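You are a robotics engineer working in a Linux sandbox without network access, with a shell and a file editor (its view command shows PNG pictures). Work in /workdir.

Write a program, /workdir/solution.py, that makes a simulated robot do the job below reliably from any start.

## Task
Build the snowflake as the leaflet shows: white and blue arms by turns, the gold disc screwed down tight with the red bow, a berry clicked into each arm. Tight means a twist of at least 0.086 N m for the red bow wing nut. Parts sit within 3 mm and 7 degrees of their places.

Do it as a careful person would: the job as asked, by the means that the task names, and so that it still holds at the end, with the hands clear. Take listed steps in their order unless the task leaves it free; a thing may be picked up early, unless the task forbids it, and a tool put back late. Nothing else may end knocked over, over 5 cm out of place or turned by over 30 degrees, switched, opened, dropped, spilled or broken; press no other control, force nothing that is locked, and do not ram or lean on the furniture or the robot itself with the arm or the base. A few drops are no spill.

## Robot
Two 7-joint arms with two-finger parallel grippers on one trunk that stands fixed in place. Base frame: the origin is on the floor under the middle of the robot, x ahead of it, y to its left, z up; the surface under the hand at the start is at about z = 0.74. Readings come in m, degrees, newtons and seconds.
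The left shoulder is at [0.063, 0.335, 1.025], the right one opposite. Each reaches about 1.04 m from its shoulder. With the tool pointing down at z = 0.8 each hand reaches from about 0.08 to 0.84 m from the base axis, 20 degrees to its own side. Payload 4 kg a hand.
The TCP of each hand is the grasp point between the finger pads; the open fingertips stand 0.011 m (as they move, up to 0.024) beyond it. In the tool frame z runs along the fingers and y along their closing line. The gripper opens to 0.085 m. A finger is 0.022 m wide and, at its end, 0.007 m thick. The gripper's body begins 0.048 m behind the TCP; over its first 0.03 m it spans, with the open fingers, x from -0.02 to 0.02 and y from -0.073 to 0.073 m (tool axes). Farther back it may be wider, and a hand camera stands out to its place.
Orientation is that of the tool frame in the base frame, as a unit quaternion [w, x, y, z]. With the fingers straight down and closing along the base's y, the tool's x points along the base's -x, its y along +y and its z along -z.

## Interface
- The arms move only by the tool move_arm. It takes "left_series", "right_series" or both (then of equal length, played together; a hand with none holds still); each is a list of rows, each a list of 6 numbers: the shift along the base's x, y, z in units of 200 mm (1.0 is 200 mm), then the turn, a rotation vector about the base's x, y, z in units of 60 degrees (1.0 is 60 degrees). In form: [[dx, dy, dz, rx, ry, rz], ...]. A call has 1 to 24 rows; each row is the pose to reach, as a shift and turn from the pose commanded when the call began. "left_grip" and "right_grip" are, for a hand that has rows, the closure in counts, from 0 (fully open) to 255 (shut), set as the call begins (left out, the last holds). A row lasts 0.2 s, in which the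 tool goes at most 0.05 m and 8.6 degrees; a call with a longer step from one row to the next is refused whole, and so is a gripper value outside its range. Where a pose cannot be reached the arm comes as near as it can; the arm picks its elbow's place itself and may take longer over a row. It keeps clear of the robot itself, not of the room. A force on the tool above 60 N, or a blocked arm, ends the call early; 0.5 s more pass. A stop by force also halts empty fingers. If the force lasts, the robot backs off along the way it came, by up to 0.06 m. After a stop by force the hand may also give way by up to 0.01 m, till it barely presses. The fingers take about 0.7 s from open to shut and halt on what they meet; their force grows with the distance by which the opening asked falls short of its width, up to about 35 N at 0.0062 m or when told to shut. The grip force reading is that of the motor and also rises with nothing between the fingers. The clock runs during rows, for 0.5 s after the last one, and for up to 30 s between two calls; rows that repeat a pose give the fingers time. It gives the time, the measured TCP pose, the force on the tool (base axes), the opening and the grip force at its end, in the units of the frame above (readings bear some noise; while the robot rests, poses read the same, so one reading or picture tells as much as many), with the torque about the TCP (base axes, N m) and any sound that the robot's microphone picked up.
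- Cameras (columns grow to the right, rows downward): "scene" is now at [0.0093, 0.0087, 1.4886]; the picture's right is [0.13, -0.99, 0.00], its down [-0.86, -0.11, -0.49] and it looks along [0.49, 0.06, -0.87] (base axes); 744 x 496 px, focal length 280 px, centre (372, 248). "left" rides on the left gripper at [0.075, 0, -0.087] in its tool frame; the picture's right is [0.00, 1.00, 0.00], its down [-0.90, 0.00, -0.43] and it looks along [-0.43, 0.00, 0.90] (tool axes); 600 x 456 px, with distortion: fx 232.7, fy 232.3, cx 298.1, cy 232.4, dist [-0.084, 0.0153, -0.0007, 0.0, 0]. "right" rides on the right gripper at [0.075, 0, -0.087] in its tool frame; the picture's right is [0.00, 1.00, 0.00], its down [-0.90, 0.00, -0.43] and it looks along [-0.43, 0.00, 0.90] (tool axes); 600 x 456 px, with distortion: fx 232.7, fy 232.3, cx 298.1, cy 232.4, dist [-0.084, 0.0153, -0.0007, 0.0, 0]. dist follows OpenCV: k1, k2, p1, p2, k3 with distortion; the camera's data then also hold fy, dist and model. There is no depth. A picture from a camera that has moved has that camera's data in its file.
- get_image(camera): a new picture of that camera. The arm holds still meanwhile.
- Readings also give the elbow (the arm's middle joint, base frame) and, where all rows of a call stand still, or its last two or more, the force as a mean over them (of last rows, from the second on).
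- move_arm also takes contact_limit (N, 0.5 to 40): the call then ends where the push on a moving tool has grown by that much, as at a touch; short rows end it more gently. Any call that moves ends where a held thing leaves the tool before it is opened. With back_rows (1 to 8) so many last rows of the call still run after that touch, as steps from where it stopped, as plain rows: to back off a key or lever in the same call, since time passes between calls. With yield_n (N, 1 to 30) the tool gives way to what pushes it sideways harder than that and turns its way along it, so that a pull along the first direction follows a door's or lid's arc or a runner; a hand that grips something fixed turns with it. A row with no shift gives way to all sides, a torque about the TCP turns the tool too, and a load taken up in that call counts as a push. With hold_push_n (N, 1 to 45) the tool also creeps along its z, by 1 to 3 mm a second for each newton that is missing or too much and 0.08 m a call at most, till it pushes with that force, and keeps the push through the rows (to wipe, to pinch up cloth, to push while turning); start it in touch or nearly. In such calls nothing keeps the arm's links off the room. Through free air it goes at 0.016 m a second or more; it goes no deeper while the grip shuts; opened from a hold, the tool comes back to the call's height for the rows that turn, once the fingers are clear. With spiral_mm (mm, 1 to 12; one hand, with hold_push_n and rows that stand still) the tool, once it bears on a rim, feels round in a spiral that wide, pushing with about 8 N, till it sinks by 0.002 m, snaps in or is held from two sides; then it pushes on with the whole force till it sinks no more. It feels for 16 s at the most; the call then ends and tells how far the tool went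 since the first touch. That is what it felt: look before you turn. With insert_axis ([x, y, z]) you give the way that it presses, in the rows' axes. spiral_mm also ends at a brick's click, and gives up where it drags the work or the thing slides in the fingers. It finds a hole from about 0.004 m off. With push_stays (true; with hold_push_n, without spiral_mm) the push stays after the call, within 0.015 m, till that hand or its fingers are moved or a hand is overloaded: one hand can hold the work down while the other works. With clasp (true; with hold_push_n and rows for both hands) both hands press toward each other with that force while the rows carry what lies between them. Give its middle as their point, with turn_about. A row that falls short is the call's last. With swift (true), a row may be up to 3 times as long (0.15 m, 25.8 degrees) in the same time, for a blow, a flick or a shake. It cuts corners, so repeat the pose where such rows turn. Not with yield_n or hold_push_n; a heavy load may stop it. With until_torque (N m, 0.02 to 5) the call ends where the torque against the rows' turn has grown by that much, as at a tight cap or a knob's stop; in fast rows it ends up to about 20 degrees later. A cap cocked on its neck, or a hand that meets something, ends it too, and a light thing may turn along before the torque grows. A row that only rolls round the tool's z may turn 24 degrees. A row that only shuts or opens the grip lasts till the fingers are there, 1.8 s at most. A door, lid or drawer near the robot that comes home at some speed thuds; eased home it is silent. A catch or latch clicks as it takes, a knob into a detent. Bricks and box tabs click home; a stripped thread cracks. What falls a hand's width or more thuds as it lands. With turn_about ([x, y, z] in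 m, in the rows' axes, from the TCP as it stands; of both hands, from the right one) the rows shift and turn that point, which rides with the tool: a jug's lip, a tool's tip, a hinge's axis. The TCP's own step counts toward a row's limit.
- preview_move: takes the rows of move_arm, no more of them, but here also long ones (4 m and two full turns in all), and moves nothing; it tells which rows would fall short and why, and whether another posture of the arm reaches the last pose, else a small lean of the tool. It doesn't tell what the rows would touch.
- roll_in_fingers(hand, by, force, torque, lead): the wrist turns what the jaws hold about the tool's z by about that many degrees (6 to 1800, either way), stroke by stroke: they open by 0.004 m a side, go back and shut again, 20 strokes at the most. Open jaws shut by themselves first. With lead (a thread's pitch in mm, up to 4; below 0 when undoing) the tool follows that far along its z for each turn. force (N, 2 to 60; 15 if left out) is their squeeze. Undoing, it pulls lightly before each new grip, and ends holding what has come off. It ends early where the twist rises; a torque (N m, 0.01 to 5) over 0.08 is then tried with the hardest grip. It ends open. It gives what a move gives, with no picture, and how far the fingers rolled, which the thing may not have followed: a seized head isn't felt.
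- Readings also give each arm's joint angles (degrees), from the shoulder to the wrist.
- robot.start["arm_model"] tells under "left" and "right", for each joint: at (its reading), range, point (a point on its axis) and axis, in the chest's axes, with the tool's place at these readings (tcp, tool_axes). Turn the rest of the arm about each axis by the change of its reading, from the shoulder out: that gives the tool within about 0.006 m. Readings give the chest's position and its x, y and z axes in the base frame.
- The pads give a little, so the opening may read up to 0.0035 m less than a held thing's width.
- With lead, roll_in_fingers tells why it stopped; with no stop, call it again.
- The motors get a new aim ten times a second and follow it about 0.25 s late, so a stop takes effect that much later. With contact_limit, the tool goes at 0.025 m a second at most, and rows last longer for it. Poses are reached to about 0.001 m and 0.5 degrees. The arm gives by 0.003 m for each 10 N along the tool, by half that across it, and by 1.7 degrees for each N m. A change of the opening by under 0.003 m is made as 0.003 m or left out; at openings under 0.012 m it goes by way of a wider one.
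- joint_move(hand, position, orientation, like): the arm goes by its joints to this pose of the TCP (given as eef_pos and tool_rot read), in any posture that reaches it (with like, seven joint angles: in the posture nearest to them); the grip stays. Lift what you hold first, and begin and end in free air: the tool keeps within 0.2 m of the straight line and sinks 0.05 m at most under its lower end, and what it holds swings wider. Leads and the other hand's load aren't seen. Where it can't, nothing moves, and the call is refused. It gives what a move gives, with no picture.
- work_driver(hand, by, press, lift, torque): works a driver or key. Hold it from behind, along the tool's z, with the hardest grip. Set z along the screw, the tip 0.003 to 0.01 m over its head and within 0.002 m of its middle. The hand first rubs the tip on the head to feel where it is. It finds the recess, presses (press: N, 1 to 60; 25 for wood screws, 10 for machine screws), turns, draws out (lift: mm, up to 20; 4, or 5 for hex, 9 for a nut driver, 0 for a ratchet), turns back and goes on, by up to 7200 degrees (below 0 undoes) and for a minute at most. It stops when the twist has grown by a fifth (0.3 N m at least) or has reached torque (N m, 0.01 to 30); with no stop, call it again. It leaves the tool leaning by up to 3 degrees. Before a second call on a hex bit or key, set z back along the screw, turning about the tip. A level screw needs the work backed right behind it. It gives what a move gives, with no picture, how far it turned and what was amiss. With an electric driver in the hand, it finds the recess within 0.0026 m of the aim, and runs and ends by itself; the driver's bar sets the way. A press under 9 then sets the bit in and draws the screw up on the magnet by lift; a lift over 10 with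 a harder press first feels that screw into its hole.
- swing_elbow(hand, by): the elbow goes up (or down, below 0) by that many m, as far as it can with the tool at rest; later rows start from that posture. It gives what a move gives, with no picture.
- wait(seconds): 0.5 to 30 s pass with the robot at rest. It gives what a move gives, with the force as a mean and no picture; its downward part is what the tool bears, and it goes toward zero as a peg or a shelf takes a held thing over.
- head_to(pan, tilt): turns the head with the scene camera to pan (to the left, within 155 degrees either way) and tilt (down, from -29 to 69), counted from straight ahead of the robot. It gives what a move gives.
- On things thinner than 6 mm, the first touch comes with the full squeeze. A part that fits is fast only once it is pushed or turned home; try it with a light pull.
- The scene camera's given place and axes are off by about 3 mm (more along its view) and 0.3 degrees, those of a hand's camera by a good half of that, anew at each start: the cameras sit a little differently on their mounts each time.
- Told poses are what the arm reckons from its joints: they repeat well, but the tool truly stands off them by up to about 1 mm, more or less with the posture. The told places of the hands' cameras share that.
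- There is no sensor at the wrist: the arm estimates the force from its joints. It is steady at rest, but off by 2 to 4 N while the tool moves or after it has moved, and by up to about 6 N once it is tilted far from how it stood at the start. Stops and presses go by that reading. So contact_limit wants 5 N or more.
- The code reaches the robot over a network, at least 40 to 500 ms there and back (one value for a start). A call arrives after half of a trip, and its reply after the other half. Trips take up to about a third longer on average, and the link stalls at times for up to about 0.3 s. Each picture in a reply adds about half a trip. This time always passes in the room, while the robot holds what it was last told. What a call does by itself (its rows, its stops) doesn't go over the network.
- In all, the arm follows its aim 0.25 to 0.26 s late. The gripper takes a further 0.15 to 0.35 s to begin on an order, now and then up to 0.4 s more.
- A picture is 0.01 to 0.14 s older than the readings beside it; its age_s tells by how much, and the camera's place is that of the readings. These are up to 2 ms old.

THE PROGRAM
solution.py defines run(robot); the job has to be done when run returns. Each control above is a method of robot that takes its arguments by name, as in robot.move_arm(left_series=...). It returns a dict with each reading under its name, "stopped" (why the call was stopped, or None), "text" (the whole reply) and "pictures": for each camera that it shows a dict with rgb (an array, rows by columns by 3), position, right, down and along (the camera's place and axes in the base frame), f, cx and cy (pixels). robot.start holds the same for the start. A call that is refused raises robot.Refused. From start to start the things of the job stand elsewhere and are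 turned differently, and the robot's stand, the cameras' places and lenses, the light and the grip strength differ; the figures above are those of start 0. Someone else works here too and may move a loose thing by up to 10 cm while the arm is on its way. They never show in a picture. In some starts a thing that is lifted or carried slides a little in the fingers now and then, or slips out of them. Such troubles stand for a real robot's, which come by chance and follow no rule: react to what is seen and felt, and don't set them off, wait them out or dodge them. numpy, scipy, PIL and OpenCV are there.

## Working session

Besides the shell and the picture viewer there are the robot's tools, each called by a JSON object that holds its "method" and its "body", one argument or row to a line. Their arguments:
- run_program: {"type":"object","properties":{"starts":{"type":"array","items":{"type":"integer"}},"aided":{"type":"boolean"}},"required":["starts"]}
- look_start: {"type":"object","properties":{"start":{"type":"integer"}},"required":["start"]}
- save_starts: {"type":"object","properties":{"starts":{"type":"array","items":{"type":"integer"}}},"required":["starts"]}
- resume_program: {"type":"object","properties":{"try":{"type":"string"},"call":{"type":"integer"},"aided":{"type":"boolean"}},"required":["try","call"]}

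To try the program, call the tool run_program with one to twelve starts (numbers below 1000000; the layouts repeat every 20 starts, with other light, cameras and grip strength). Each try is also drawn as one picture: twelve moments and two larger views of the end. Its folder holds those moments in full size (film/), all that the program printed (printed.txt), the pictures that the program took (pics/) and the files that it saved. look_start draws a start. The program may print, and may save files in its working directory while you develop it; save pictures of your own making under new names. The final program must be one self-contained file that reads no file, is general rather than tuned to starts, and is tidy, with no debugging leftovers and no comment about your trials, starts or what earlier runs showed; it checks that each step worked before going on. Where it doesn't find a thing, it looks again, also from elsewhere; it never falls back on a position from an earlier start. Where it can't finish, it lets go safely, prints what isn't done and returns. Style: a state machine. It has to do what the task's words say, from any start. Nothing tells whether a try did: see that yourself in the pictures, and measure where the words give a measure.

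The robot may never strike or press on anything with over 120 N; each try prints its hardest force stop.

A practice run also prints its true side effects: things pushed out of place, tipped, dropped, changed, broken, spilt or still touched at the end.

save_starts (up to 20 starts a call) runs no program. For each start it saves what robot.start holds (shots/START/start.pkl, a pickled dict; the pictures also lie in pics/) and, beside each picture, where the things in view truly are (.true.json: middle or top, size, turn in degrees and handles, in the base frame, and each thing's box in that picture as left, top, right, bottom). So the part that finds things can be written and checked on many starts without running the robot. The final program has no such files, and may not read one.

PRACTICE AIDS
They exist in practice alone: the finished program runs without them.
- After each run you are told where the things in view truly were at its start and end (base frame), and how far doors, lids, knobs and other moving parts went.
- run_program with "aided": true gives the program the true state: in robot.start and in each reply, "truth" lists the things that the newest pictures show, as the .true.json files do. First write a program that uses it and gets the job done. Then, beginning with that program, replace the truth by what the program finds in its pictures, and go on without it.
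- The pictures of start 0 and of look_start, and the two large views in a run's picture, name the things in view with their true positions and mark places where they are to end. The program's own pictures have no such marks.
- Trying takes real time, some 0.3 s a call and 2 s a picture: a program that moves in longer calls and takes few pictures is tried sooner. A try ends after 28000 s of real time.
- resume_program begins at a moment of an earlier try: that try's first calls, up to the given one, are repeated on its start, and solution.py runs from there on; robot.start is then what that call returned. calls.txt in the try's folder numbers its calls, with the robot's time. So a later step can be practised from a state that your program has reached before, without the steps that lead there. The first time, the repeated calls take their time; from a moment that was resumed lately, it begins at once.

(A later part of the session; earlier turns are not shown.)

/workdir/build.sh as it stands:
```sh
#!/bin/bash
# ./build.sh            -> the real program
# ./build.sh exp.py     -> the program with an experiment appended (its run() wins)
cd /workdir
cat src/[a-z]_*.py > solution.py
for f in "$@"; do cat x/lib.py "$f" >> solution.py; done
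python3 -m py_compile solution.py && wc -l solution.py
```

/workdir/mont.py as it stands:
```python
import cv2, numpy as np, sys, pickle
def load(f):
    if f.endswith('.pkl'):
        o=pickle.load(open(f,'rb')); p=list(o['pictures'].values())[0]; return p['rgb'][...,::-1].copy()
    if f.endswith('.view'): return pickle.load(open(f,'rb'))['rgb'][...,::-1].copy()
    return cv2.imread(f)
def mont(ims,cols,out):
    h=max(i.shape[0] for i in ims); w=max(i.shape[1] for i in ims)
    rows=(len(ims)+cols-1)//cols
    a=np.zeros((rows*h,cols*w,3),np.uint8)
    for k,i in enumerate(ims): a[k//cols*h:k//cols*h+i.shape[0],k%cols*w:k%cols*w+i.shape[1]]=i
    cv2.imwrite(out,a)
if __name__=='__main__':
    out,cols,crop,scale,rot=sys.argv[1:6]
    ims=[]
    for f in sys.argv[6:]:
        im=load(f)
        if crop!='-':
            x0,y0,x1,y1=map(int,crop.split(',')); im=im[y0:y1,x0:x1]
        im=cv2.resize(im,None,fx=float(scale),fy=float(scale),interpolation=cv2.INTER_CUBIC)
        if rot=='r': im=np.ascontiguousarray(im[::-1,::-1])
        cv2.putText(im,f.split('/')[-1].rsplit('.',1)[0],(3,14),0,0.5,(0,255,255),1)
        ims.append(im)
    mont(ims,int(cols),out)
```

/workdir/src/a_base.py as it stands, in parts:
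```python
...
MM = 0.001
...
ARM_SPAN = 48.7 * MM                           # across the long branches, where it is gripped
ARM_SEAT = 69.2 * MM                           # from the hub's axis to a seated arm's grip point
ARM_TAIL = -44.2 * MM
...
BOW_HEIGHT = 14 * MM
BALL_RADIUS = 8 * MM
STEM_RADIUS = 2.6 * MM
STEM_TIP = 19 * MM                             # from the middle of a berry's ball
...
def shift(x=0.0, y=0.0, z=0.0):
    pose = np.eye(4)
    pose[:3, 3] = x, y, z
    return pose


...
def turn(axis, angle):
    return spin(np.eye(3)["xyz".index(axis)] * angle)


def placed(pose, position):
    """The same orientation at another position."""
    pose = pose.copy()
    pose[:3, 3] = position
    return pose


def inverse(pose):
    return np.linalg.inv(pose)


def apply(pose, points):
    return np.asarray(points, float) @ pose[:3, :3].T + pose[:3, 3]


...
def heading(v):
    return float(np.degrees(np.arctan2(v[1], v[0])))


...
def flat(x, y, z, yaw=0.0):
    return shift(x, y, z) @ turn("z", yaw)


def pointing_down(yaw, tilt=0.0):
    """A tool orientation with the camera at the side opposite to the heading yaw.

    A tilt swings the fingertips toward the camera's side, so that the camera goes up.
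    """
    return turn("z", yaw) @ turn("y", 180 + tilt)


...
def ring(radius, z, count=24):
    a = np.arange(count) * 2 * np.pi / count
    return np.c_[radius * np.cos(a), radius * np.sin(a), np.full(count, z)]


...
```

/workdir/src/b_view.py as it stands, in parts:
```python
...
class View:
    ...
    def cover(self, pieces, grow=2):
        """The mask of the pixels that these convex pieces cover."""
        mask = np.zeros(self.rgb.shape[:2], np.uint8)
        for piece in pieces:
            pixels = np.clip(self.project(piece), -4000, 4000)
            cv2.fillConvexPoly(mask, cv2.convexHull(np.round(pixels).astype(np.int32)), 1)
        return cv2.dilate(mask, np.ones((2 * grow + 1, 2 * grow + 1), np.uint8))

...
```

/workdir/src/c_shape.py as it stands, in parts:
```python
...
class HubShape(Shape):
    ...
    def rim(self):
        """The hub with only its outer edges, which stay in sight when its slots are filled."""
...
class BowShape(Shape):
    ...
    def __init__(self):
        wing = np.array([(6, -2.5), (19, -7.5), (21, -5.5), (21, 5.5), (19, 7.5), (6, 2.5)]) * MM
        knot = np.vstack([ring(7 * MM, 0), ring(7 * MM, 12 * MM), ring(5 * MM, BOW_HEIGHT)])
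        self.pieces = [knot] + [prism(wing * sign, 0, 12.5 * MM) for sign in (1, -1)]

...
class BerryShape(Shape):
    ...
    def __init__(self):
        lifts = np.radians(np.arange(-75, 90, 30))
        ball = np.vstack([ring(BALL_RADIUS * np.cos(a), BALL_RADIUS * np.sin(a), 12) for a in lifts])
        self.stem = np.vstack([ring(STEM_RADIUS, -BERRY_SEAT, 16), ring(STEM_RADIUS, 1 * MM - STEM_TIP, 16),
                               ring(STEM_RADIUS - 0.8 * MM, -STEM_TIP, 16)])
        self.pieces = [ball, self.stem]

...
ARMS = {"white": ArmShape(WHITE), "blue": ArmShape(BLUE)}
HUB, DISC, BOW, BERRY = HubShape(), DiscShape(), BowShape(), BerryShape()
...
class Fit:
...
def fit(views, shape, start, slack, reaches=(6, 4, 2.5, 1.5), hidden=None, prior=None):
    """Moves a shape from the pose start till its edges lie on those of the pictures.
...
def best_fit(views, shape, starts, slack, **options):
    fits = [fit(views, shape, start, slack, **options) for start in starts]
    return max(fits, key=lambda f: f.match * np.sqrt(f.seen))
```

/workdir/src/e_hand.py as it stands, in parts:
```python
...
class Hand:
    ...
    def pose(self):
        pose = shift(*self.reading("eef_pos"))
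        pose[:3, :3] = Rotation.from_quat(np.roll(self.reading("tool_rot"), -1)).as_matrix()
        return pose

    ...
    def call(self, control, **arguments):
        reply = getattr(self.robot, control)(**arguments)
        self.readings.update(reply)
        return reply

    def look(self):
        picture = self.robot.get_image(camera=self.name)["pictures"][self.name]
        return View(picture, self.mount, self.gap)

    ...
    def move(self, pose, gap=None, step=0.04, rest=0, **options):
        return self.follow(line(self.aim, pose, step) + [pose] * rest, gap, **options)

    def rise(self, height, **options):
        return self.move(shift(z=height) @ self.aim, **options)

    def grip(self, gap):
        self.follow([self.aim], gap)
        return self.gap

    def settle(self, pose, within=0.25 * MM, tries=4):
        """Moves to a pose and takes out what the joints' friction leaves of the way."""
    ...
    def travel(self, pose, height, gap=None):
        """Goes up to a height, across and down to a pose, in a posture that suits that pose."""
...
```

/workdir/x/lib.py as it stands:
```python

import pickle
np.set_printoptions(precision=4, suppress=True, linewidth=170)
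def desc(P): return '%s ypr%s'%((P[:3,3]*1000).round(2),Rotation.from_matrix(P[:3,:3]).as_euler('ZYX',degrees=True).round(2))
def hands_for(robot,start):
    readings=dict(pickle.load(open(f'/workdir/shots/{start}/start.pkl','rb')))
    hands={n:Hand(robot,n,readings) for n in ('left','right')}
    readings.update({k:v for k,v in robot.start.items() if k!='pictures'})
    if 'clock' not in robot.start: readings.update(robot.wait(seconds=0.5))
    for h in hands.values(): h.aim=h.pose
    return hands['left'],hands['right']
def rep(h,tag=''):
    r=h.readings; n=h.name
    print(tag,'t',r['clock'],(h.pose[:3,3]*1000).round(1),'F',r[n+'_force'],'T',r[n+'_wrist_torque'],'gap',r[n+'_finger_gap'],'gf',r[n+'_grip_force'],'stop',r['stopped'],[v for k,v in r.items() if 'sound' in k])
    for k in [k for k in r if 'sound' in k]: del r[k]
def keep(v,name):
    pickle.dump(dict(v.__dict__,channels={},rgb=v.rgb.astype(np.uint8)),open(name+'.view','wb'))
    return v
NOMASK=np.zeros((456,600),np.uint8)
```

{"method": "resume_program", "body": {
  "try": "006_start0",
  "call": 38
}}

```text
start 0: the program ran to its end; ended at 119 s after 59 calls; force stops 0; side effects: flake arm is still touched; picture: runs/007_start0/film.png
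truly, at the start (base frame, m): white snowflake arm middle [0.359, 0.386, 0.749], turned 97.0 degrees; blue snowflake arm middle [0.36, 0.235, 0.758], turned -90.0 degrees; white snowflake arm middle [0.36, 0.165, 0.758], turned -90.0 degrees; blue snowflake arm middle [0.346, -0.116, 0.758], turned -147.0 degrees; white snowflake arm middle [0.359, -0.235, 0.758], turned -90.0 degrees; blue snowflake arm middle [0.318, -0.333, 0.758], turned -173.0 degrees; gold cover disc middle [0.48, -0.19, 0.756], turned -90.0 degrees; red berry peg middle [0.464, 0.376, 0.746], turned 86.0 degrees; red berry peg middle [0.502, 0.276, 0.757], turned 70.0 degrees; red berry peg middle [0.58, 0.321, 0.746], turned -148.0 degrees; red berry peg middle [0.476, -0.054, 0.757], turned -78.0 degrees; red berry peg middle [0.416, -0.079, 0.757], turned 156.0 degrees; red berry peg middle [0.478, 0.175, 0.765], turned -90.0 degrees; red bow wing nut middle [0.501, -0.264, 0.756], turned 73.0 degrees; snowflake hub middle [0.378, 0.0, 0.769], turned -90.0 degrees; snowflake work board middle [0.388, 0.0, 0.751], turned -90.0 degrees
truly, at the end (base frame, m): white snowflake arm middle [0.359, 0.386, 0.749], turned 97.0 degrees; blue snowflake arm middle [0.36, 0.235, 0.758], turned -90.0 degrees; white snowflake arm middle [0.36, 0.165, 0.758], turned -90.0 degrees; blue snowflake arm middle [0.346, -0.116, 0.758], turned -147.0 degrees; white snowflake arm middle [0.449, 0.0, 0.78], turned -90.0 degrees; blue snowflake arm middle [0.318, -0.333, 0.758], turned -173.0 degrees; gold cover disc middle [0.48, -0.19, 0.756], turned -90.0 degrees; red berry peg middle [0.464, 0.376, 0.746], turned 86.0 degrees; red berry peg middle [0.502, 0.276, 0.757], turned 70.0 degrees; red berry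 peg middle [0.58, 0.321, 0.746], turned -148.0 degrees; red berry peg middle [0.476, -0.054, 0.757], turned -78.0 degrees; red berry peg middle [0.416, -0.079, 0.757], turned 156.0 degrees; red berry peg middle [0.478, 0.175, 0.765], turned -90.0 degrees; red bow wing nut middle [0.501, -0.264, 0.756], turned 73.0 degrees; snowflake work board middle [0.388, 0.0, 0.751], turned -90.0 degrees; snowflake hub middle [0.377, 0.0, 0.769], turned -90.0 degrees
d [1.73 0.49 6.5 ] ypr[ 0.45 -0.06 -0.01] hub [376.94   0.43 765.83] ypr[-0.24  0.08 -0.01]
dh1 rel [70.71  0.06 20.07] ypr[ 0.11 -0.14  0.13] 0.97 1.0 hand [1.76 0.49 6.44] ypr[ 0.45  0.01 -0.05] hub [377.12   0.4  765.92] ypr[-0.25  0.09 -0.18]
d down0 t 97.5 [449.5  -0.5 786.7] F [0.9, -2.1, 1.2] T [0.3, 0.16, -0.02] gap 0.0431 gf 1.5 stop None []
dd0 rel [70.97  0.24 14.53] ypr[ 0.11 -0.2  -0.06] 0.98 1.0 hand [1.71 0.5  6.53] ypr[ 0.46 -0.09 -0.  ] hub [377.24   0.39 765.83] ypr[-0.26  0.04 -0.03]
d down1 t 99.8 [449.9  -0.  782.2] F [0.9, -0.4, 1.1] T [0.13, 0.18, -0.07] gap 0.0431 gf 2.1 stop None []
dd1 rel [71.14  0.37  9.9 ] ypr[ 0.1  -0.26 -0.03] 0.97 1.0 hand [1.68 0.5  6.58] ypr[ 0.46 -0.18 -0.03] hub [377.46   0.35 765.88] ypr[-0.25 -0.01 -0.04]
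d down2 t 102.3 [449.6  -0.4 772.7] F [-1.5, 0.7, 2.3] T [0.06, -0.07, -0.01] gap 0.0431 gf 2.2 stop None []
dd2 rel [70.72 -0.04  0.4 ] ypr[ 0.09 -0.34  0.03] 0.98 0.99 hand [1.69 0.51 6.44] ypr[ 0.47 -0.26 -0.17] hub [377.32   0.26 765.81] ypr[-0.27  0.02  0.03]
up t 104.7 [449.7  -0.4 793.3] F [0.1, -0.4, 0.3] T [0.23, 0.25, -0.14] gap 0.0431 gf 1.7 stop None []
eh0 rel [70.68  0.01 20.93] ypr[ 0.08 -0.03  0.1 ] 0.97 1.0 hand [1.85 0.5  6.17] ypr[ 0.49  0.08 -0.18] hub [377.35   0.24 765.8 ] ypr[-0.27  0.02 -0.01]
eh1 rel [67.93  0.45 20.6 ] ypr[ 0.07 -0.06  0.06] 0.97 1.0 hand [1.84 0.5  6.19] ypr[ 0.49  0.05 -0.18] hub [377.19   0.37 765.7 ] ypr[-0.25  0.02  0.03]
eh2 rel [68.05 -0.57 20.62] ypr[ 0.09 -0.12  0.18] 0.97 1.0 hand [1.85 0.5  6.18] ypr[ 0.48  0.05 -0.23] hub [377.12   0.4  765.85] ypr[-0.28  0.09 -0.03]
e down0 t 111.4 [446.7  -0.2 785.9] F [-0.3, -0.5, 1.1] T [0.28, 0.25, -0.11] gap 0.0431 gf 2.1 stop None []
ed0 rel [70.68  0.52 13.39] ypr[-0.47 10.24 -0.09] 0.98 1.0 hand [-0.86  0.46  6.6 ] ypr[ 0.51 10.31 -0.07] hub [377.24   0.2  765.84] ypr[-0.25 -0.02  0.04]
e down1 t 113.6 [447.4  -0.5 781.7] F [0.7, 0.5, 1.4] T [0.17, 0.48, -0.06] gap 0.0431 gf 2.1 stop None []
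ed1 rel [72.07  0.51  9.75] ypr[-0.1  11.51  0.34] 0.98 1.0 hand [-1.46  0.41  5.5 ] ypr[ 0.35 11.59 -0.43] hub [376.79  -0.06 765.81] ypr[-0.46  0.03 -0.06]
e down2 t 116.3 [447.   -0.2 772.1] F [0.8, -0.2, 1.4] T [0.22, 0.3, -0.03] gap 0.0431 gf 2.1 stop None []
ed2 rel [69.35  0.26  1.21] ypr[-0.22  0.66  0.4 ] 0.95 1.0 hand [1.49 0.37 5.14] ypr[ 0.2   0.78 -0.43] hub [376.5   -0.02 765.65] ypr[-0.17  0.04 -0.08]
up t 118.8 [447.1  -0.4 792.6] F [1.0, -0.4, -0.4] T [0.12, 0.19, -0.1] gap 0.0431 gf 1.8 stop None []
```

```bash
cd /workdir && cut -c1-175 runs/007_start0/printed.txt; python3 mont.py v/a.png 3 200,130,400,330 2.5 n runs/007_start0/{ah0,ad2,bd2,cd1,cd2,dd2}.view
```

```text
ah0 rel [68.53  0.13 19.98] ypr[ 0.1  -0.26  0.05] 0.97 1.0 hand [1.67 0.52 6.98] ypr[ 0.41 -0.09 -0.15] hub [377.12   0.42 765.71] ypr[-0.2   0.1  -0.01]
ah1 rel [69.07  0.3  19.87] ypr[-0.4  -0.23 -0.05] 0.98 1.0 hand [1.64 0.52 7.02] ypr[ 0.4  -0.12 -0.1 ] hub [376.98   0.18 765.79] ypr[-0.19  0.06  0.02]
ah2 rel [69.18  0.4  21.39] ypr[ 0.09 -0.17 -0.  ] 0.96 1.0 hand [1.71 0.51 6.92] ypr[ 0.41 -0.01 -0.14] hub [377.3    0.39 765.85] ypr[-0.2   0.05  0.05]
a down0 t 60.5 [448.1  -1.  786.4] F [0.4, -0.5, 0.9] T [0.13, 0.2, 0.01] gap 0.0431 gf 1.6 stop None []
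ad0 rel [69.48 -0.5  13.89] ypr[ 0.1  -0.25 -0.06] 0.96 1.0 hand [1.68 0.51 6.96] ypr[ 0.42 -0.13 -0.09] hub [377.21   0.31 765.76] ypr[-0.2   0.03  0.06]
a down1 t 62.9 [448.1  -0.9 781.6] F [-0.7, -0.2, -0.3] T [0.09, -0.18, -0.02] gap 0.0431 gf 2.1 stop None []
ad1 rel [69.12 -0.47  9.44] ypr[ 0.1  -0.03  0.03] 0.95 1.0 hand [2.13 0.51 6.42] ypr[ 0.41  0.05 -0.13] hub [377.22   0.43 765.89] ypr[-0.2  -0.01 -0.  ]
a down2 t 65.5 [447.7  -0.9 773. ] F [1.0, -0.3, 1.5] T [0.21, 0.23, -0.04] gap 0.0431 gf 2.0 stop None []
ad2 rel [69.81 -0.5  -0.7 ] ypr[-0.03 -0.87 -0.04] 0.96 1.0 hand [0.79 0.56 7.82] ypr[ 0.55 -0.78 -0.04] hub [377.15   0.41 765.75] ypr[-0.18  0.02 -0.03]
up t 68.0 [448.2  -0.8 793. ] F [1.1, -1.5, -1.2] T [0.47, 0.22, -0.15] gap 0.0431 gf 1.3 stop None []
bh0 rel [69.22 -0.53 20.49] ypr[ 0.08 -0.29 -0.05] 0.97 0.99 hand [1.74 0.51 6.53] ypr[ 0.44 -0.   -0.09] hub [377.27   0.42 765.7 ] ypr[-0.22  0.19  0.04]
bh1 rel [69.12  0.76 20.17] ypr[ 0.08 -0.04 -0.02] 0.98 1.0 hand [1.76 0.5  6.5 ] ypr[ 0.42  0.02 -0.09] hub [376.95   0.28 765.96] ypr[-0.18  0.    0.01]
b down0 t 72.0 [448.1   0.5 786.7] F [0.0, -1.1, -0.4] T [0.31, -0.07, -0.1] gap 0.0431 gf 1.4 stop None []
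bd0 rel [69.32  0.84 14.51] ypr[ 0.09 -0.23  0.07] 0.97 1.0 hand [1.69 0.5  6.6 ] ypr[ 0.43 -0.1  -0.11] hub [377.12   0.55 765.81] ypr[-0.2   0.06 -0.04]
b down1 t 74.2 [448.1   0.9 781.7] F [0.1, -1.6, 0.0] T [0.37, -0.03, 0.03] gap 0.0431 gf 1.2 stop None []
bd1 rel [69.6   1.05  9.09] ypr[ 0.03 -0.24  0.04] 0.97 1.0 hand [1.64 0.52 6.71] ypr[ 0.44 -0.24 -0.07] hub [377.11   0.46 765.67] ypr[-0.15 -0.06 -0.07]
b down2 t 76.8 [447.8   0.3 773. ] F [0.9, -1.0, 0.8] T [0.27, 0.12, -0.04] gap 0.0431 gf 1.8 stop None []
bd2 rel [69.55  0.36  0.28] ypr[ 0.05 -0.45 -0.01] 0.97 1.0 hand [1.48 0.46 6.87] ypr[ 0.33 -0.36 -0.07] hub [377.21   0.39 765.91] ypr[-0.07  0.02 -0.02]
up t 79.2 [448.1   0.6 792.7] F [-0.3, -1.0, 0.7] T [0.34, 0.13, -0.24] gap 0.0431 gf 1.4 stop None []
ch0 rel [69.39  0.51 20.62] ypr[-0.06 -0.14  0.1 ] 0.97 1.0 hand [1.75 0.51 6.48] ypr[ 0.44 -0.01 -0.06] hub [377.15   0.47 765.91] ypr[-0.07  0.02 -0.13]
ch1 rel [69.55 -1.51 20.38] ypr[-0.05 -0.15 -0.12] 0.98 1.0 hand [1.73 0.51 6.53] ypr[ 0.43 -0.06 -0.04] hub [377.2    0.53 765.65] ypr[-0.08 -0.    0.06]
ch2 rel [68.51 -1.6  20.59] ypr[-0.02 -0.24  0.05] 0.97 1.0 hand [1.75 0.51 6.5 ] ypr[ 0.43 -0.05 -0.11] hub [377.14   0.33 765.8 ] ypr[-0.09  0.12 -0.04]
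c down0 t 86.0 [448.3  -1.7 786.8] F [-0.8, -0.3, 1.1] T [0.19, -0.13, 0.0] gap 0.0431 gf 2.1 stop None []
cd0 rel [69.66 -1.51 14.59] ypr[-0.06 -0.29  0.07] 0.97 1.0 hand [1.69 0.51 6.58] ypr[ 0.44 -0.13 -0.04] hub [377.18   0.5  765.77] ypr[-0.07  0.08 -0.12]
c down1 t 88.2 [448.   -1.4 781. ] F [1.1, -1.2, -0.4] T [0.29, 0.15, -0.06] gap 0.0431 gf 1.4 stop None []
cd1 rel [69.6  -1.03  8.69] ypr[0.1  0.45 0.07] 0.97 1.0 hand [1.37 0.5  6.76] ypr[ 0.43  0.51 -0.15] hub [377.23   0.38 765.77] ypr[-0.23 -0.04 -0.04]
c down2 t 90.9 [448.1  -1.5 772.9] F [0.0, -2.0, 0.5] T [0.39, 0.03, -0.07] gap 0.0431 gf 2.1 stop None []
cd2 rel [69.61 -0.95  0.02] ypr[-0.06 -0.63 -0.11] 0.94 1.0 hand [1.36 0.56 7.04] ypr[ 0.58 -0.48 -0.04] hub [377.38   0.39 765.77] ypr[-0.2   0.07  0.06]
up t 93.4 [447.9  -1.3 792.8] F [-0.2, -0.6, -0.5] T [0.1, 0.12, -0.16] gap 0.0431 gf 2.0 stop None []
dh0 rel [69.06 -1.01 20.41] ypr[ 0.11 -0.22 -0.08] 0.98 1.0 hand [1.73 0.49 6.5 ] ypr[ 0.45 -0.06 -0.01] hub [376.94   0.43 765.83] ypr[-0.24  0.08 -0.01]
dh1 rel [70.71  0.06 20.07] ypr[ 0.11 -0.14  0.13] 0.97 1.0 hand [1.76 0.49 6.44] ypr[ 0.45  0.01 -0.05] hub [377.12   0.4  765.92] ypr[-0.25  0.09 -0.18]
d down0 t 97.5 [449.5  -0.5 786.7] F [0.9, -2.1, 1.2] T [0.3, 0.16, -0.02] gap 0.0431 gf 1.5 stop None []
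dd0 rel [70.97  0.24 14.53] ypr[ 0.11 -0.2  -0.06] 0.98 1.0 hand [1.71 0.5  6.53] ypr[ 0.46 -0.09 -0.  ] hub [377.24   0.39 765.83] ypr[-0.26  0.04 -0.03]
d down1 t 99.8 [449.9  -0.  782.2] F [0.9, -0.4, 1.1] T [0.13, 0.18, -0.07] gap 0.0431 gf 2.1 stop None []
dd1 rel [71.14  0.37  9.9 ] ypr[ 0.1  -0.26 -0.03] 0.97 1.0 hand [1.68 0.5  6.58] ypr[ 0.46 -0.18 -0.03] hub [377.46   0.35 765.88] ypr[-0.25 -0.01 -0.04]
d down2 t 102.3 [449.6  -0.4 772.7] F [-1.5, 0.7, 2.3] T [0.06, -0.07, -0.01] gap 0.0431 gf 2.2 stop None []
dd2 rel [70.72 -0.04  0.4 ] ypr[ 0.09 -0.34  0.03] 0.98 0.99 hand [1.69 0.51 6.44] ypr[ 0.47 -0.26 -0.17] hub [377.32   0.26 765.81] ypr[-0.27  0.02  0.03]
up t 104.7 [449.7  -0.4 793.3] F [0.1, -0.4, 0.3] T [0.23, 0.25, -0.14] gap 0.0431 gf 1.7 stop None []
eh0 rel [70.68  0.01 20.93] ypr[ 0.08 -0.03  0.1 ] 0.97 1.0 hand [1.85 0.5  6.17] ypr[ 0.49  0.08 -0.18] hub [377.35   0.24 765.8 ] ypr[-0.27  0.02 -0.01]
eh1 rel [67.93  0.45 20.6 ] ypr[ 0.07 -0.06  0.06] 0.97 1.0 hand [1.84 0.5  6.19] ypr[ 0.49  0.05 -0.18] hub [377.19   0.37 765.7 ] ypr[-0.25  0.02  0.03]
eh2 rel [68.05 -0.57 20.62] ypr[ 0.09 -0.12  0.18] 0.97 1.0 hand [1.85 0.5  6.18] ypr[ 0.48  0.05 -0.23] hub [377.12   0.4  765.85] ypr[-0.28  0.09 -0.03]
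e down0 t 111.4 [446.7  -0.2 785.9] F [-0.3, -0.5, 1.1] T [0.28, 0.25, -0.11] gap 0.0431 gf 2.1 stop None []
ed0 rel [70.68  0.52 13.39] ypr[-0.47 10.24 -0.09] 0.98 1.0 hand [-0.86  0.46  6.6 ] ypr[ 0.51 10.31 -0.07] hub [377.24   0.2  765.84] ypr[-0.25 -0.02  0.04]
e down1 t 113.6 [447.4  -0.5 781.7] F [0.7, 0.5, 1.4] T [0.17, 0.48, -0.06] gap 0.0431 gf 2.1 stop None []
ed1 rel [72.07  0.51  9.75] ypr[-0.1  11.51  0.34] 0.98 1.0 hand [-1.46  0.41  5.5 ] ypr[ 0.35 11.59 -0.43] hub [376.79  -0.06 765.81] ypr[-0.46  0.03 -0.06]
e down2 t 116.3 [447.   -0.2 772.1] F [0.8, -0.2, 1.4] T [0.22, 0.3, -0.03] gap 0.0431 gf 2.1 stop None []
ed2 rel [69.35  0.26  1.21] ypr[-0.22  0.66  0.4 ] 0.95 1.0 hand [1.49 0.37 5.14] ypr[ 0.2   0.78 -0.43] hub [376.5   -0.02 765.65] ypr[-0.17  0.04 -0.08]
up t 118.8 [447.1  -0.4 792.6] F [1.0, -0.4, -0.4] T [0.12, 0.19, -0.1] gap 0.0431 gf 1.8 stop None []
```

View /workdir/v/a.png

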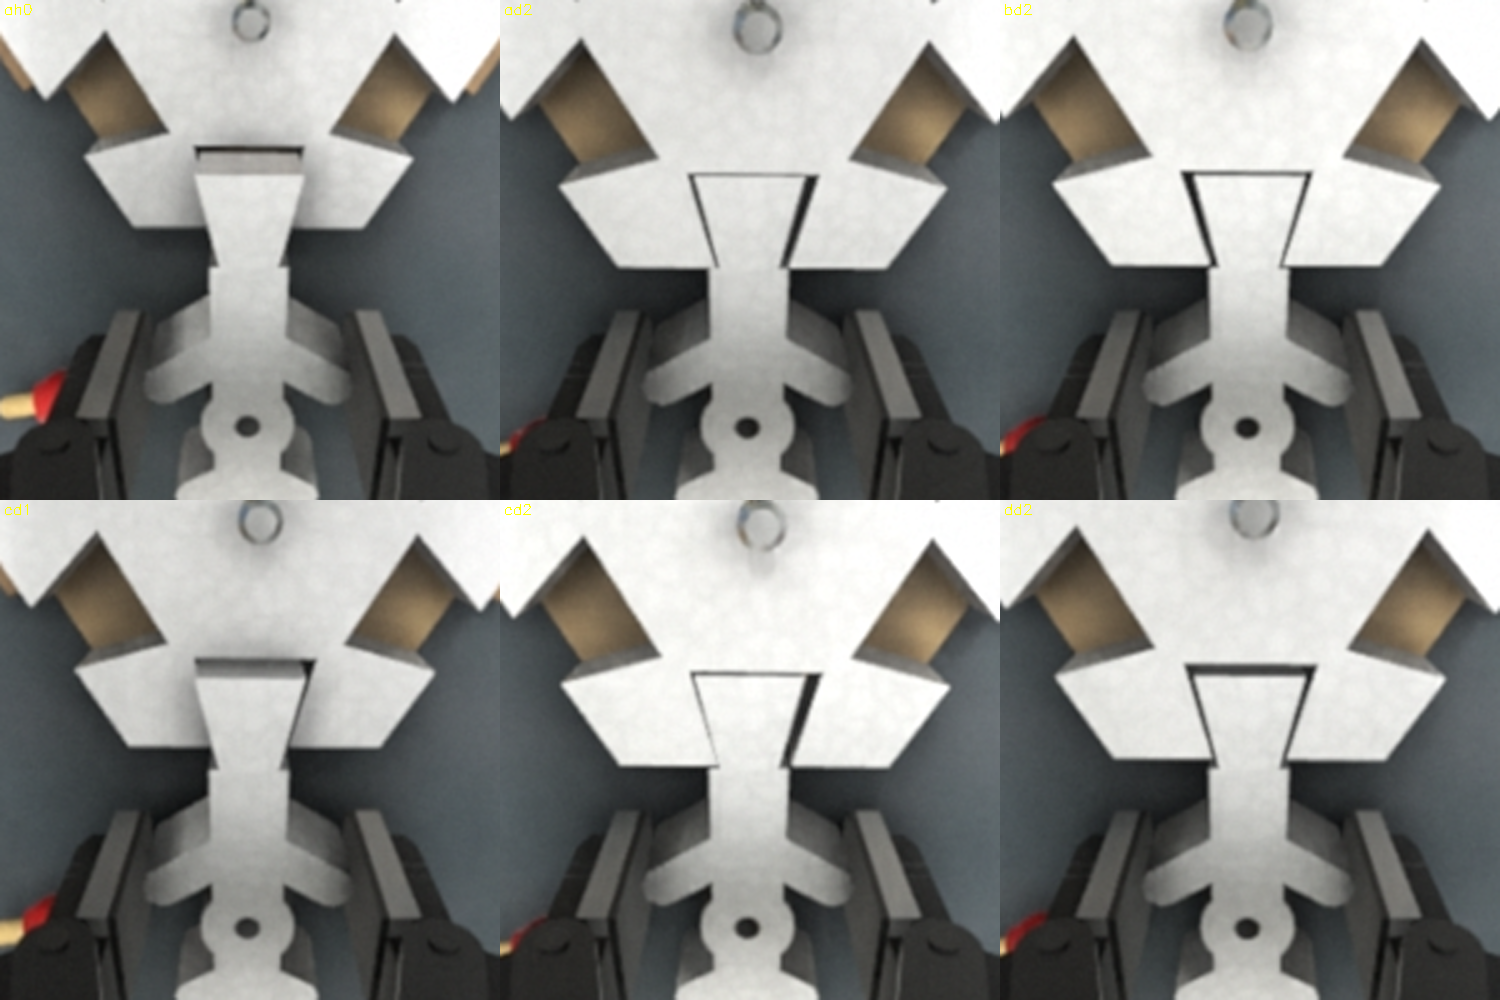

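```bash
cd /workdir && python3 - <<'EOF'
import re
s=open('src/a_base.py').read()
s=s.replace("ARM_SEAT = 69.2 * MM ","ARM_SEAT = 70.0 * MM ").replace("BALL_RADIUS = 8 * MM","BALL_RADIUS = 7.6 * MM").replace("STEM_RADIUS = 2.6 * MM","STEM_RADIUS = 2.95 * MM")
open('src/a_base.py','w').write(s)
s=open('src/c_shape.py').read()
s=s.replace("[(6, -2.5), (19, -7.5), (21, -5.5), (21, 5.5), (19, 7.5), (6, 2.5)]","[(6, -2.7), (19.1, -7.3), (20.7, -5.2), (20.7, 5.2), (19.1, 7.3), (6, 2.7)]")
s=s.replace("ring(7 * MM, 0), ring(7 * MM, 12 * MM), ring(5 * MM, BOW_HEIGHT)","ring(7.2 * MM, 0), ring(7.2 * MM, 11 * MM), ring(5.3 * MM, BOW_HEIGHT)")
s=s.replace("ring(STEM_RADIUS, 1 * MM - STEM_TIP, 16)","ring(STEM_RADIUS, 1.4 * MM - STEM_TIP, 16)").replace("STEM_RADIUS - 0.8 * MM","STEM_RADIUS - 1.1 * MM")
open('src/c_shape.py','w').write(s)
EOF
cat > x/e7.py <<'EOF'
def run(robot):
    L,h=hands_for(robot,0)
    h.aim=placed(pointing_down(0),[0.4472,0,0.7925])
    h.move(shift(0.0012,0,0)@h.aim)
    h.move(shift(z=-0.0195)@h.aim,step=0.004,rest=1); rep(h,'in')
    h.grip(0.06); h.rise(0.04)
    v=keep(h.look(),'a')
    hub=fit([v],HUB,flat(.378,0,.766),(3,3,2,1,1,3)); print('hub',desc(hub.pose),hub.match)
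    arm=fit([v],ARMS['white'],hub.pose@shift(ARM_SEAT,0,0.001),(3,3,3,5,5,5)); print('arm',desc(inverse(hub.pose)@arm.pose),arm.match)
    h.travel(placed(pointing_down(0),[.479,-.19,.82]),0.84,gap=0.05)
    v=keep(h.look(),'d0')
    d=fit([v],DISC,flat(.479,-.19,.749),(3,3,.3,.3,.3,.01)); print('disc',desc(d.pose),d.match,d.matches)
    h.settle(placed(h.aim,d.pose[:3,3]+[0,0,0.029])); 
    v=keep(h.look(),'d1')
    d=fit([v],DISC,d.pose,(3,3,.3,.3,.3,.01)); print('disc',desc(d.pose),d.match,d.matches)
    h.grip(0.026); rep(h,'grip')
    v=keep(h.look(),'d2')
    d=fit([v],DISC,d.pose,(3,3,.3,.3,.3,.01)); print('disc',desc(d.pose),d.match,d.matches)
    g=inverse(v.tool)@d.pose; print('g',desc(g))
    h.travel(placed(pointing_down(0),[.378+0.055,0,.8205]),0.83)
    for i in range(4):
        v=keep(h.look(),f'h{i}')
        d=fit([v],DISC,v.tool@g,(2,2,.5,2,2,.01)); g=inverse(v.tool)@d.pose
        hid=v.fingers|v.cover([apply(d.pose,p) for p in DISC.pieces]+[apply(arm.pose,p) for p in ARMS['white'].pieces])
        hub=fit([v],HUB.rim(),hub.pose,(3,3,2,1,1,3),hidden=[hid],prior=flat(.378,0,.766))
        hub2=fit([v],HUB,hub.pose,(3,3,2,1,1,3),hidden=[hid],prior=flat(.378,0,.766))
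        print(i,'g',desc(g),d.matches,'hub',desc(hub.pose),hub.match,hub.seen,desc(hub2.pose),'rel',desc(inverse(hub.pose)@d.pose))
        delta=(hub.pose@shift(z=0.0255))[:3,3]-d.pose[:3,3]
        if np.hypot(*delta[:2])<0.3*MM: break
        h.move(shift(*delta)@h.aim)
    print(h.move(shift(z=-0.027)@h.aim,step=0.004,contact_limit=7)); rep(h,'down')
    keep(h.look(),'h8')
    h.grip(0.05); h.rise(0.035); v=keep(h.look(),'h9')
    d=fit([v],DISC,hub.pose@shift(z=0.001),(2,2,2,2,2,.01)); print('disc',desc(d.pose),d.matches)
    h.travel(placed(pointing_down(-17),[.5,-.2635,.815]),0.84,gap=0.06)
    v=keep(h.look(),'b0')
    b=fit([v],BOW,flat(.5,-.2635,.749,73),(3,3,.3,1,1,5)); print('bow',desc(b.pose),b.match)
    h.settle(placed(pointing_down(heading(b.pose[:3,0])-90),b.pose[:3,3]+[0,0,0.0265]))
    h.grip(0.039); rep(h,'grip')
    v=keep(h.look(),'b1')
    b=fit([v],BOW,b.pose,(3,3,.3,1,1,5),hidden=[NOMASK]); print('bow',desc(b.pose),b.match)
    g=inverse(v.tool)@b.pose; print('g',desc(g))
    h.travel(placed(pointing_down(0),[.378,0,.8195]),0.83)
    for i in range(4):
        v=keep(h.look(),f'k{i}')
        b=fit([v],BOW,v.tool@g,(2,2,.5,3,3,3),hidden=[NOMASK]); g=inverse(v.tool)@b.pose
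        hid=v.fingers|v.cover([apply(b.pose,p) for p in BOW.pieces])
        d=fit([v],DISC,d.pose,(2,2,1,1,1,.01),hidden=[hid],prior=hub.pose@shift(z=0.001))
        print(i,'g',desc(g),b.match,'disc',desc(d.pose),d.matches,'rel',desc(inverse(d.pose)@b.pose))
        delta=np.r_[d.pose[:2,3],0.7915]-b.pose[:3,3]
        if np.hypot(*delta[:2])<0.3*MM: break
        h.move(shift(*delta)@h.aim)
    rep(h,'hover')
EOF
./build.sh x/e7.py
```

```text
780 solution.py
```

{"method": "resume_program", "body": {
  "try": "006_start0",
  "call": 38
}}

```text
start 0: the program ran to its end; ended at 104 s after 42 calls; force stops 0; side effects: flake bow is still touched; picture: runs/008_start0/film.png
truly, at the start (base frame, m): white snowflake arm middle [0.359, 0.386, 0.749], turned 97.0 degrees; blue snowflake arm middle [0.36, 0.235, 0.758], turned -90.0 degrees; white snowflake arm middle [0.36, 0.165, 0.758], turned -90.0 degrees; blue snowflake arm middle [0.346, -0.116, 0.758], turned -147.0 degrees; white snowflake arm middle [0.359, -0.235, 0.758], turned -90.0 degrees; blue snowflake arm middle [0.318, -0.333, 0.758], turned -173.0 degrees; gold cover disc middle [0.48, -0.19, 0.756], turned -90.0 degrees; red berry peg middle [0.464, 0.376, 0.746], turned 86.0 degrees; red berry peg middle [0.502, 0.276, 0.757], turned 70.0 degrees; red berry peg middle [0.58, 0.321, 0.746], turned -148.0 degrees; red berry peg middle [0.476, -0.054, 0.757], turned -78.0 degrees; red berry peg middle [0.416, -0.079, 0.757], turned 156.0 degrees; red berry peg middle [0.478, 0.175, 0.765], turned -90.0 degrees; red bow wing nut middle [0.501, -0.264, 0.756], turned 73.0 degrees; snowflake hub middle [0.378, 0.0, 0.769], turned -90.0 degrees; snowflake work board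 middle [0.388, 0.0, 0.751], turned -90.0 degrees
truly, at the end (base frame, m): white snowflake arm middle [0.359, 0.386, 0.749], turned 97.0 degrees; blue snowflake arm middle [0.36, 0.235, 0.758], turned -90.0 degrees; white snowflake arm middle [0.36, 0.165, 0.758], turned -90.0 degrees; blue snowflake arm middle [0.346, -0.116, 0.758], turned -147.0 degrees; white snowflake arm middle [0.45, 0.0, 0.758], turned -90.0 degrees; blue snowflake arm middle [0.318, -0.333, 0.758], turned -173.0 degrees; gold cover disc middle [0.379, -0.001, 0.774], turned -90.0 degrees; red berry peg middle [0.464, 0.376, 0.746], turned 86.0 degrees; red berry peg middle [0.502, 0.276, 0.757], turned 70.0 degrees; red berry peg middle [0.58, 0.321, 0.746], turned -148.0 degrees; red berry peg middle [0.476, -0.054, 0.757], turned -78.0 degrees; red berry peg middle [0.416, -0.079, 0.757], turned 156.0 degrees; red berry peg middle [0.478, 0.175, 0.765], turned -90.0 degrees; red bow wing nut middle [0.38, -0.002, 0.797], turned 90.0 degrees; snowflake hub middle [0.378, 0.0, 0.769], turned -90.0 degrees; snowflake work board middle [0.388, 0.0, 0.751], turned -90.0 degrees
833333333333334)]
g [-0.33  0.48 28.76] ypr[ 179.82    0.1  -179.88]
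0 g [-0.03  0.45 28.7 ] ypr[ 179.82    0.46 -179.45] [np.float64(0.7843137254901961), np.float64(0.625)] hub [376.68   0.52 766.28] ypr[-0.25 -0.1  -0.09] 1.0 0.7651515151515151 [376.83   0.51 765.76] ypr[-0.19  0.24 -0.05] rel [56.26  0.24 25.24] ypr[ 0.65 -0.34  0.86]
1 g [-0.24  0.48 28.45] ypr[179.84  -1.32 179.97] [np.float64(1.0), np.float64(0.16666666666666666)] hub [376.85  -0.05 766.8 ] ypr[-0.18 -0.49 -0.29] 1.0 0.5909090909090909 [377.02  -0.04 766.3 ] ypr[-0.22 -0.57 -0.33] rel [ 0.23  0.36 25.34] ypr[0.56 1.86 0.47]
2 g [-0.14  0.46 28.2 ] ypr[179.84  -1.57 179.85] [np.float64(1.0), np.float64(0.16666666666666666)] hub [376.78   0.04 766.99] ypr[-0.28 -0.16 -0.26] 1.0 0.6060606060606061 [376.98   0.03 766.37] ypr[-0.27 -0.4  -0.13] rel [ 0.2   0.37 25.53] ypr[0.67 1.74 0.33]
3 g [-0.06  0.46 28.06] ypr[179.84  -1.72 179.79] [np.float64(1.0), np.float64(0.16666666666666666)] hub [376.84  -0.02 766.87] ypr[-0.25 -0.08 -0.3 ] 1.0 0.5984848484848485 [377.01  -0.05 766.32] ypr[-0.27 -0.32 -0.18] rel [ 0.03  0.31 25.79] ypr[0.64 1.82 0.31]
stopped in row 7 (right hand): the force on the tool changed by as much as was asked; the commanded pose now lies on the row's line, as far along as the tool got
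down t 83.7 [376.6  -1.1 796.2] F [0.4, -1.1, 1.5] T [0.3, 0.17, 0.0] gap 0.0288 gf 17.5 stop stopped in row 7 (right hand): the force on the tool changed by as much as was asked; the commanded pose now lies on the row's line, as far along as the tool got []
disc [376.98  -0.63 767.36] ypr[-0.25  0.3  -0.11] [np.float64(0.927536231884058), np.float64(0.5)]
bow [ 499.19 -263.48  748.94] ypr[72.59  0.    0.18] 0.9873417721518988
grip t 98.3 [ 499.1 -263.8  775.5] F [-0.5, -1.1, 0.4] T [0.25, 0.04, -0.09] gap 0.042 gf 20.9 stop None []
bow [ 499.2  -263.17  748.78] ypr[71.94  0.33  0.29] 0.7168674698795181
g [ 0.3   0.69 26.65] ypr[  90.25   -0.08 -179.65]
0 g [ 0.96  1.37 26.64] ypr[ 88.87  -0.48 179.83] 0.43373493975903615 disc [377.41  -0.56 767.74] ypr[-0.25  0.52 -0.27] [np.float64(0.9090909090909091), np.float64(0.0)] rel [-0.49  1.82 24.83] ypr[91.19  0.33 -0.74]
1 g [ 0.86  1.22 26.65] ypr[ 89.15  -1.29 179.81] 0.39156626506024095 disc [377.13  -0.73 767.95] ypr[-0.25  0.77 -0.29] [np.float64(0.8636363636363636), np.float64(0.0)] rel [-0.09 -0.13 23.71] ypr[90.86  1.14 -1.01]
hover t 103.8 [378.2  -2.1 818.4] F [-0.1, -0.6, -0.3] T [0.25, 0.12, -0.03] gap 0.042 gf 20.3 stop None []
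```

```bash
cd /workdir && head -8 runs/008_start0/printed.txt | cut -c1-200; tail -3 runs/008_start0/calls.txt; python3 mont.py v/a.png 3 130,30,470,370 1.5 n runs/008_start0/{d1,h3,h8,h9,b1,k1}.view
```

```text
in t 56.8 [448.1  -0.1 772.8] F [-0.8, -1.2, 1.3] T [0.35, -0.11, 0.12] gap 0.0431 gf 1.9 stop None []
hub [377.2    0.11 765.82] ypr[-0.2   0.1  -0.06] 0.8991228070175439
arm [69.96  0.34  0.05] ypr[-0.59 -0.76 -0.13] 0.9372549019607843
disc [ 478.07 -189.75  749.2 ] ypr[ 0.   -0.19 -0.05] 0.9897959183673469 [np.float64(0.9864864864864865), np.float64(1.0)]
disc [ 477.93 -190.    749.29] ypr[-0.   -0.23  0.02] 0.8552631578947368 [np.float64(0.9038461538461539), np.float64(0.75)]
grip t 71.0 [ 477.5 -190.2  778.3] F [-0.2, 0.2, -0.1] T [0.18, 0.26, -0.04] gap 0.0288 gf 17.8 stop None []
disc [ 477.88 -189.98  749.37] ypr[-0.   -0.17  0.02] 0.72 [np.float64(0.9607843137254902), np.float64(0.20833333333333334)]
g [-0.33  0.48 28.76] ypr[ 179.82    0.1  -179.88]
78 102.5 s get_image
79 103.8 s move_arm
80 104.1 s get_image
```

View /workdir/v/a.png

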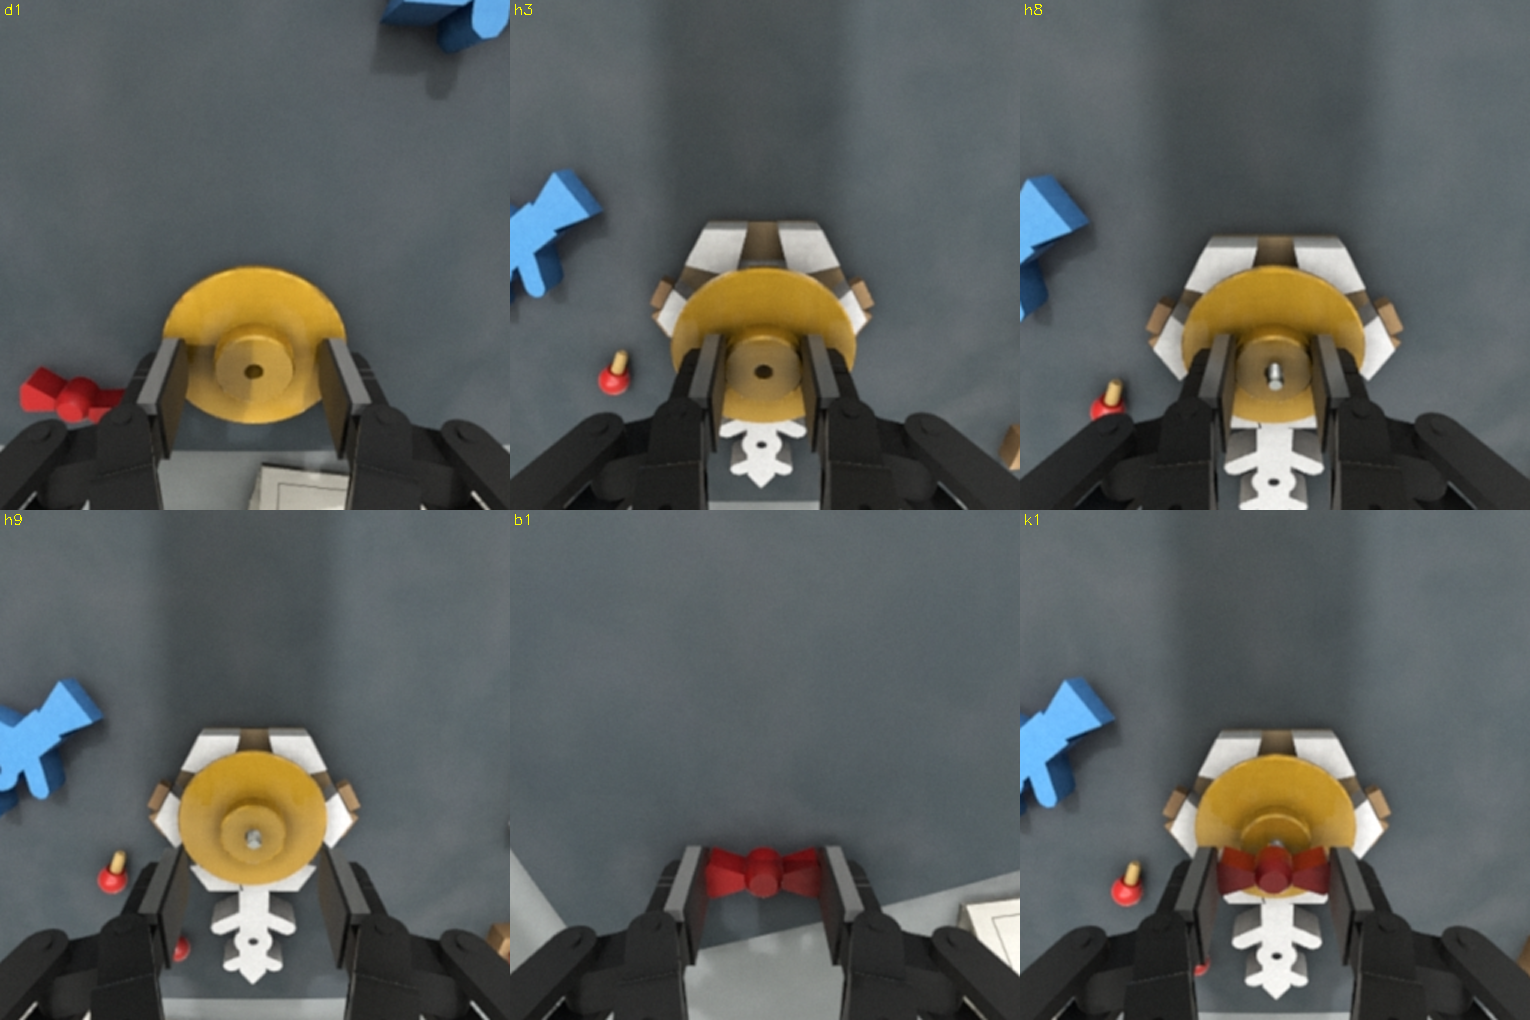

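```bash
cd /workdir && sed -i 's/^RED = .*/RED = (1.0, -1.25, 0.25)/' src/c_shape.py && cat > x/e8.py <<'EOF'
def run(robot):
    L,h=hands_for(robot,0)
    g=shift(0.0003,0.0006,0.0266)@turn('z',90)@turn('x',180)
    hub=flat(.377,0,.766); d=Fit(hub@shift(z=0.001),0,0,[])
    def measure(tag):
        nonlocal g,d
        v=keep(h.look(),tag)
        b=fit([v],BOW,v.tool@g,(2,2,1,3,3,3),hidden=[NOMASK]); g=inverse(v.tool)@b.pose
        hid=v.fingers|v.cover([apply(b.pose,p) for p in BOW.pieces])
        d=fit([v],DISC,d.pose,(2,2,.2,.2,.2,.01),hidden=[hid],prior=hub@shift(z=0.001))
        print(tag,'g',desc(g),round(b.match,2),'disc',desc(d.pose),np.round(d.matches,2),'rel',desc(inverse(d.pose)@b.pose))
        return b
    for i in range(4):
        b=measure(f'k{i}')
        delta=np.r_[hub[:2,3],0.7915]-b.pose[:3,3]
        if np.hypot(*delta[:2])<0.4*MM: break
        h.move(shift(*delta)@h.aim)
    h.move(shift(z=-0.012)@h.aim,step=0.003,contact_limit=6); rep(h,'down'); measure('m0')
    for i in range(4):
        r=h.call('roll_in_fingers',hand='right',by=360,force=20,torque=0.12,lead=1.0); print(r['text'][:700] if i==0 else r['text'][:300]); print({k:v for k,v in r.items() if k not in robot.start and not k.startswith(('left','right','chest','head','text','pictures'))})
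        rep(h,'rolled'); print(desc(h.pose))
        v=keep(h.look(),f'r{i}')
        b=best_fit([v],BOW,[flat(.377,0,z,a) for z in (.782,.786) for a in range(0,180,20)],(1,1,3,2,2,20),hidden=[NOMASK]); print('bow',desc(b.pose),b.match)
EOF
./build.sh x/e8.py
```

```text
750 solution.py
```

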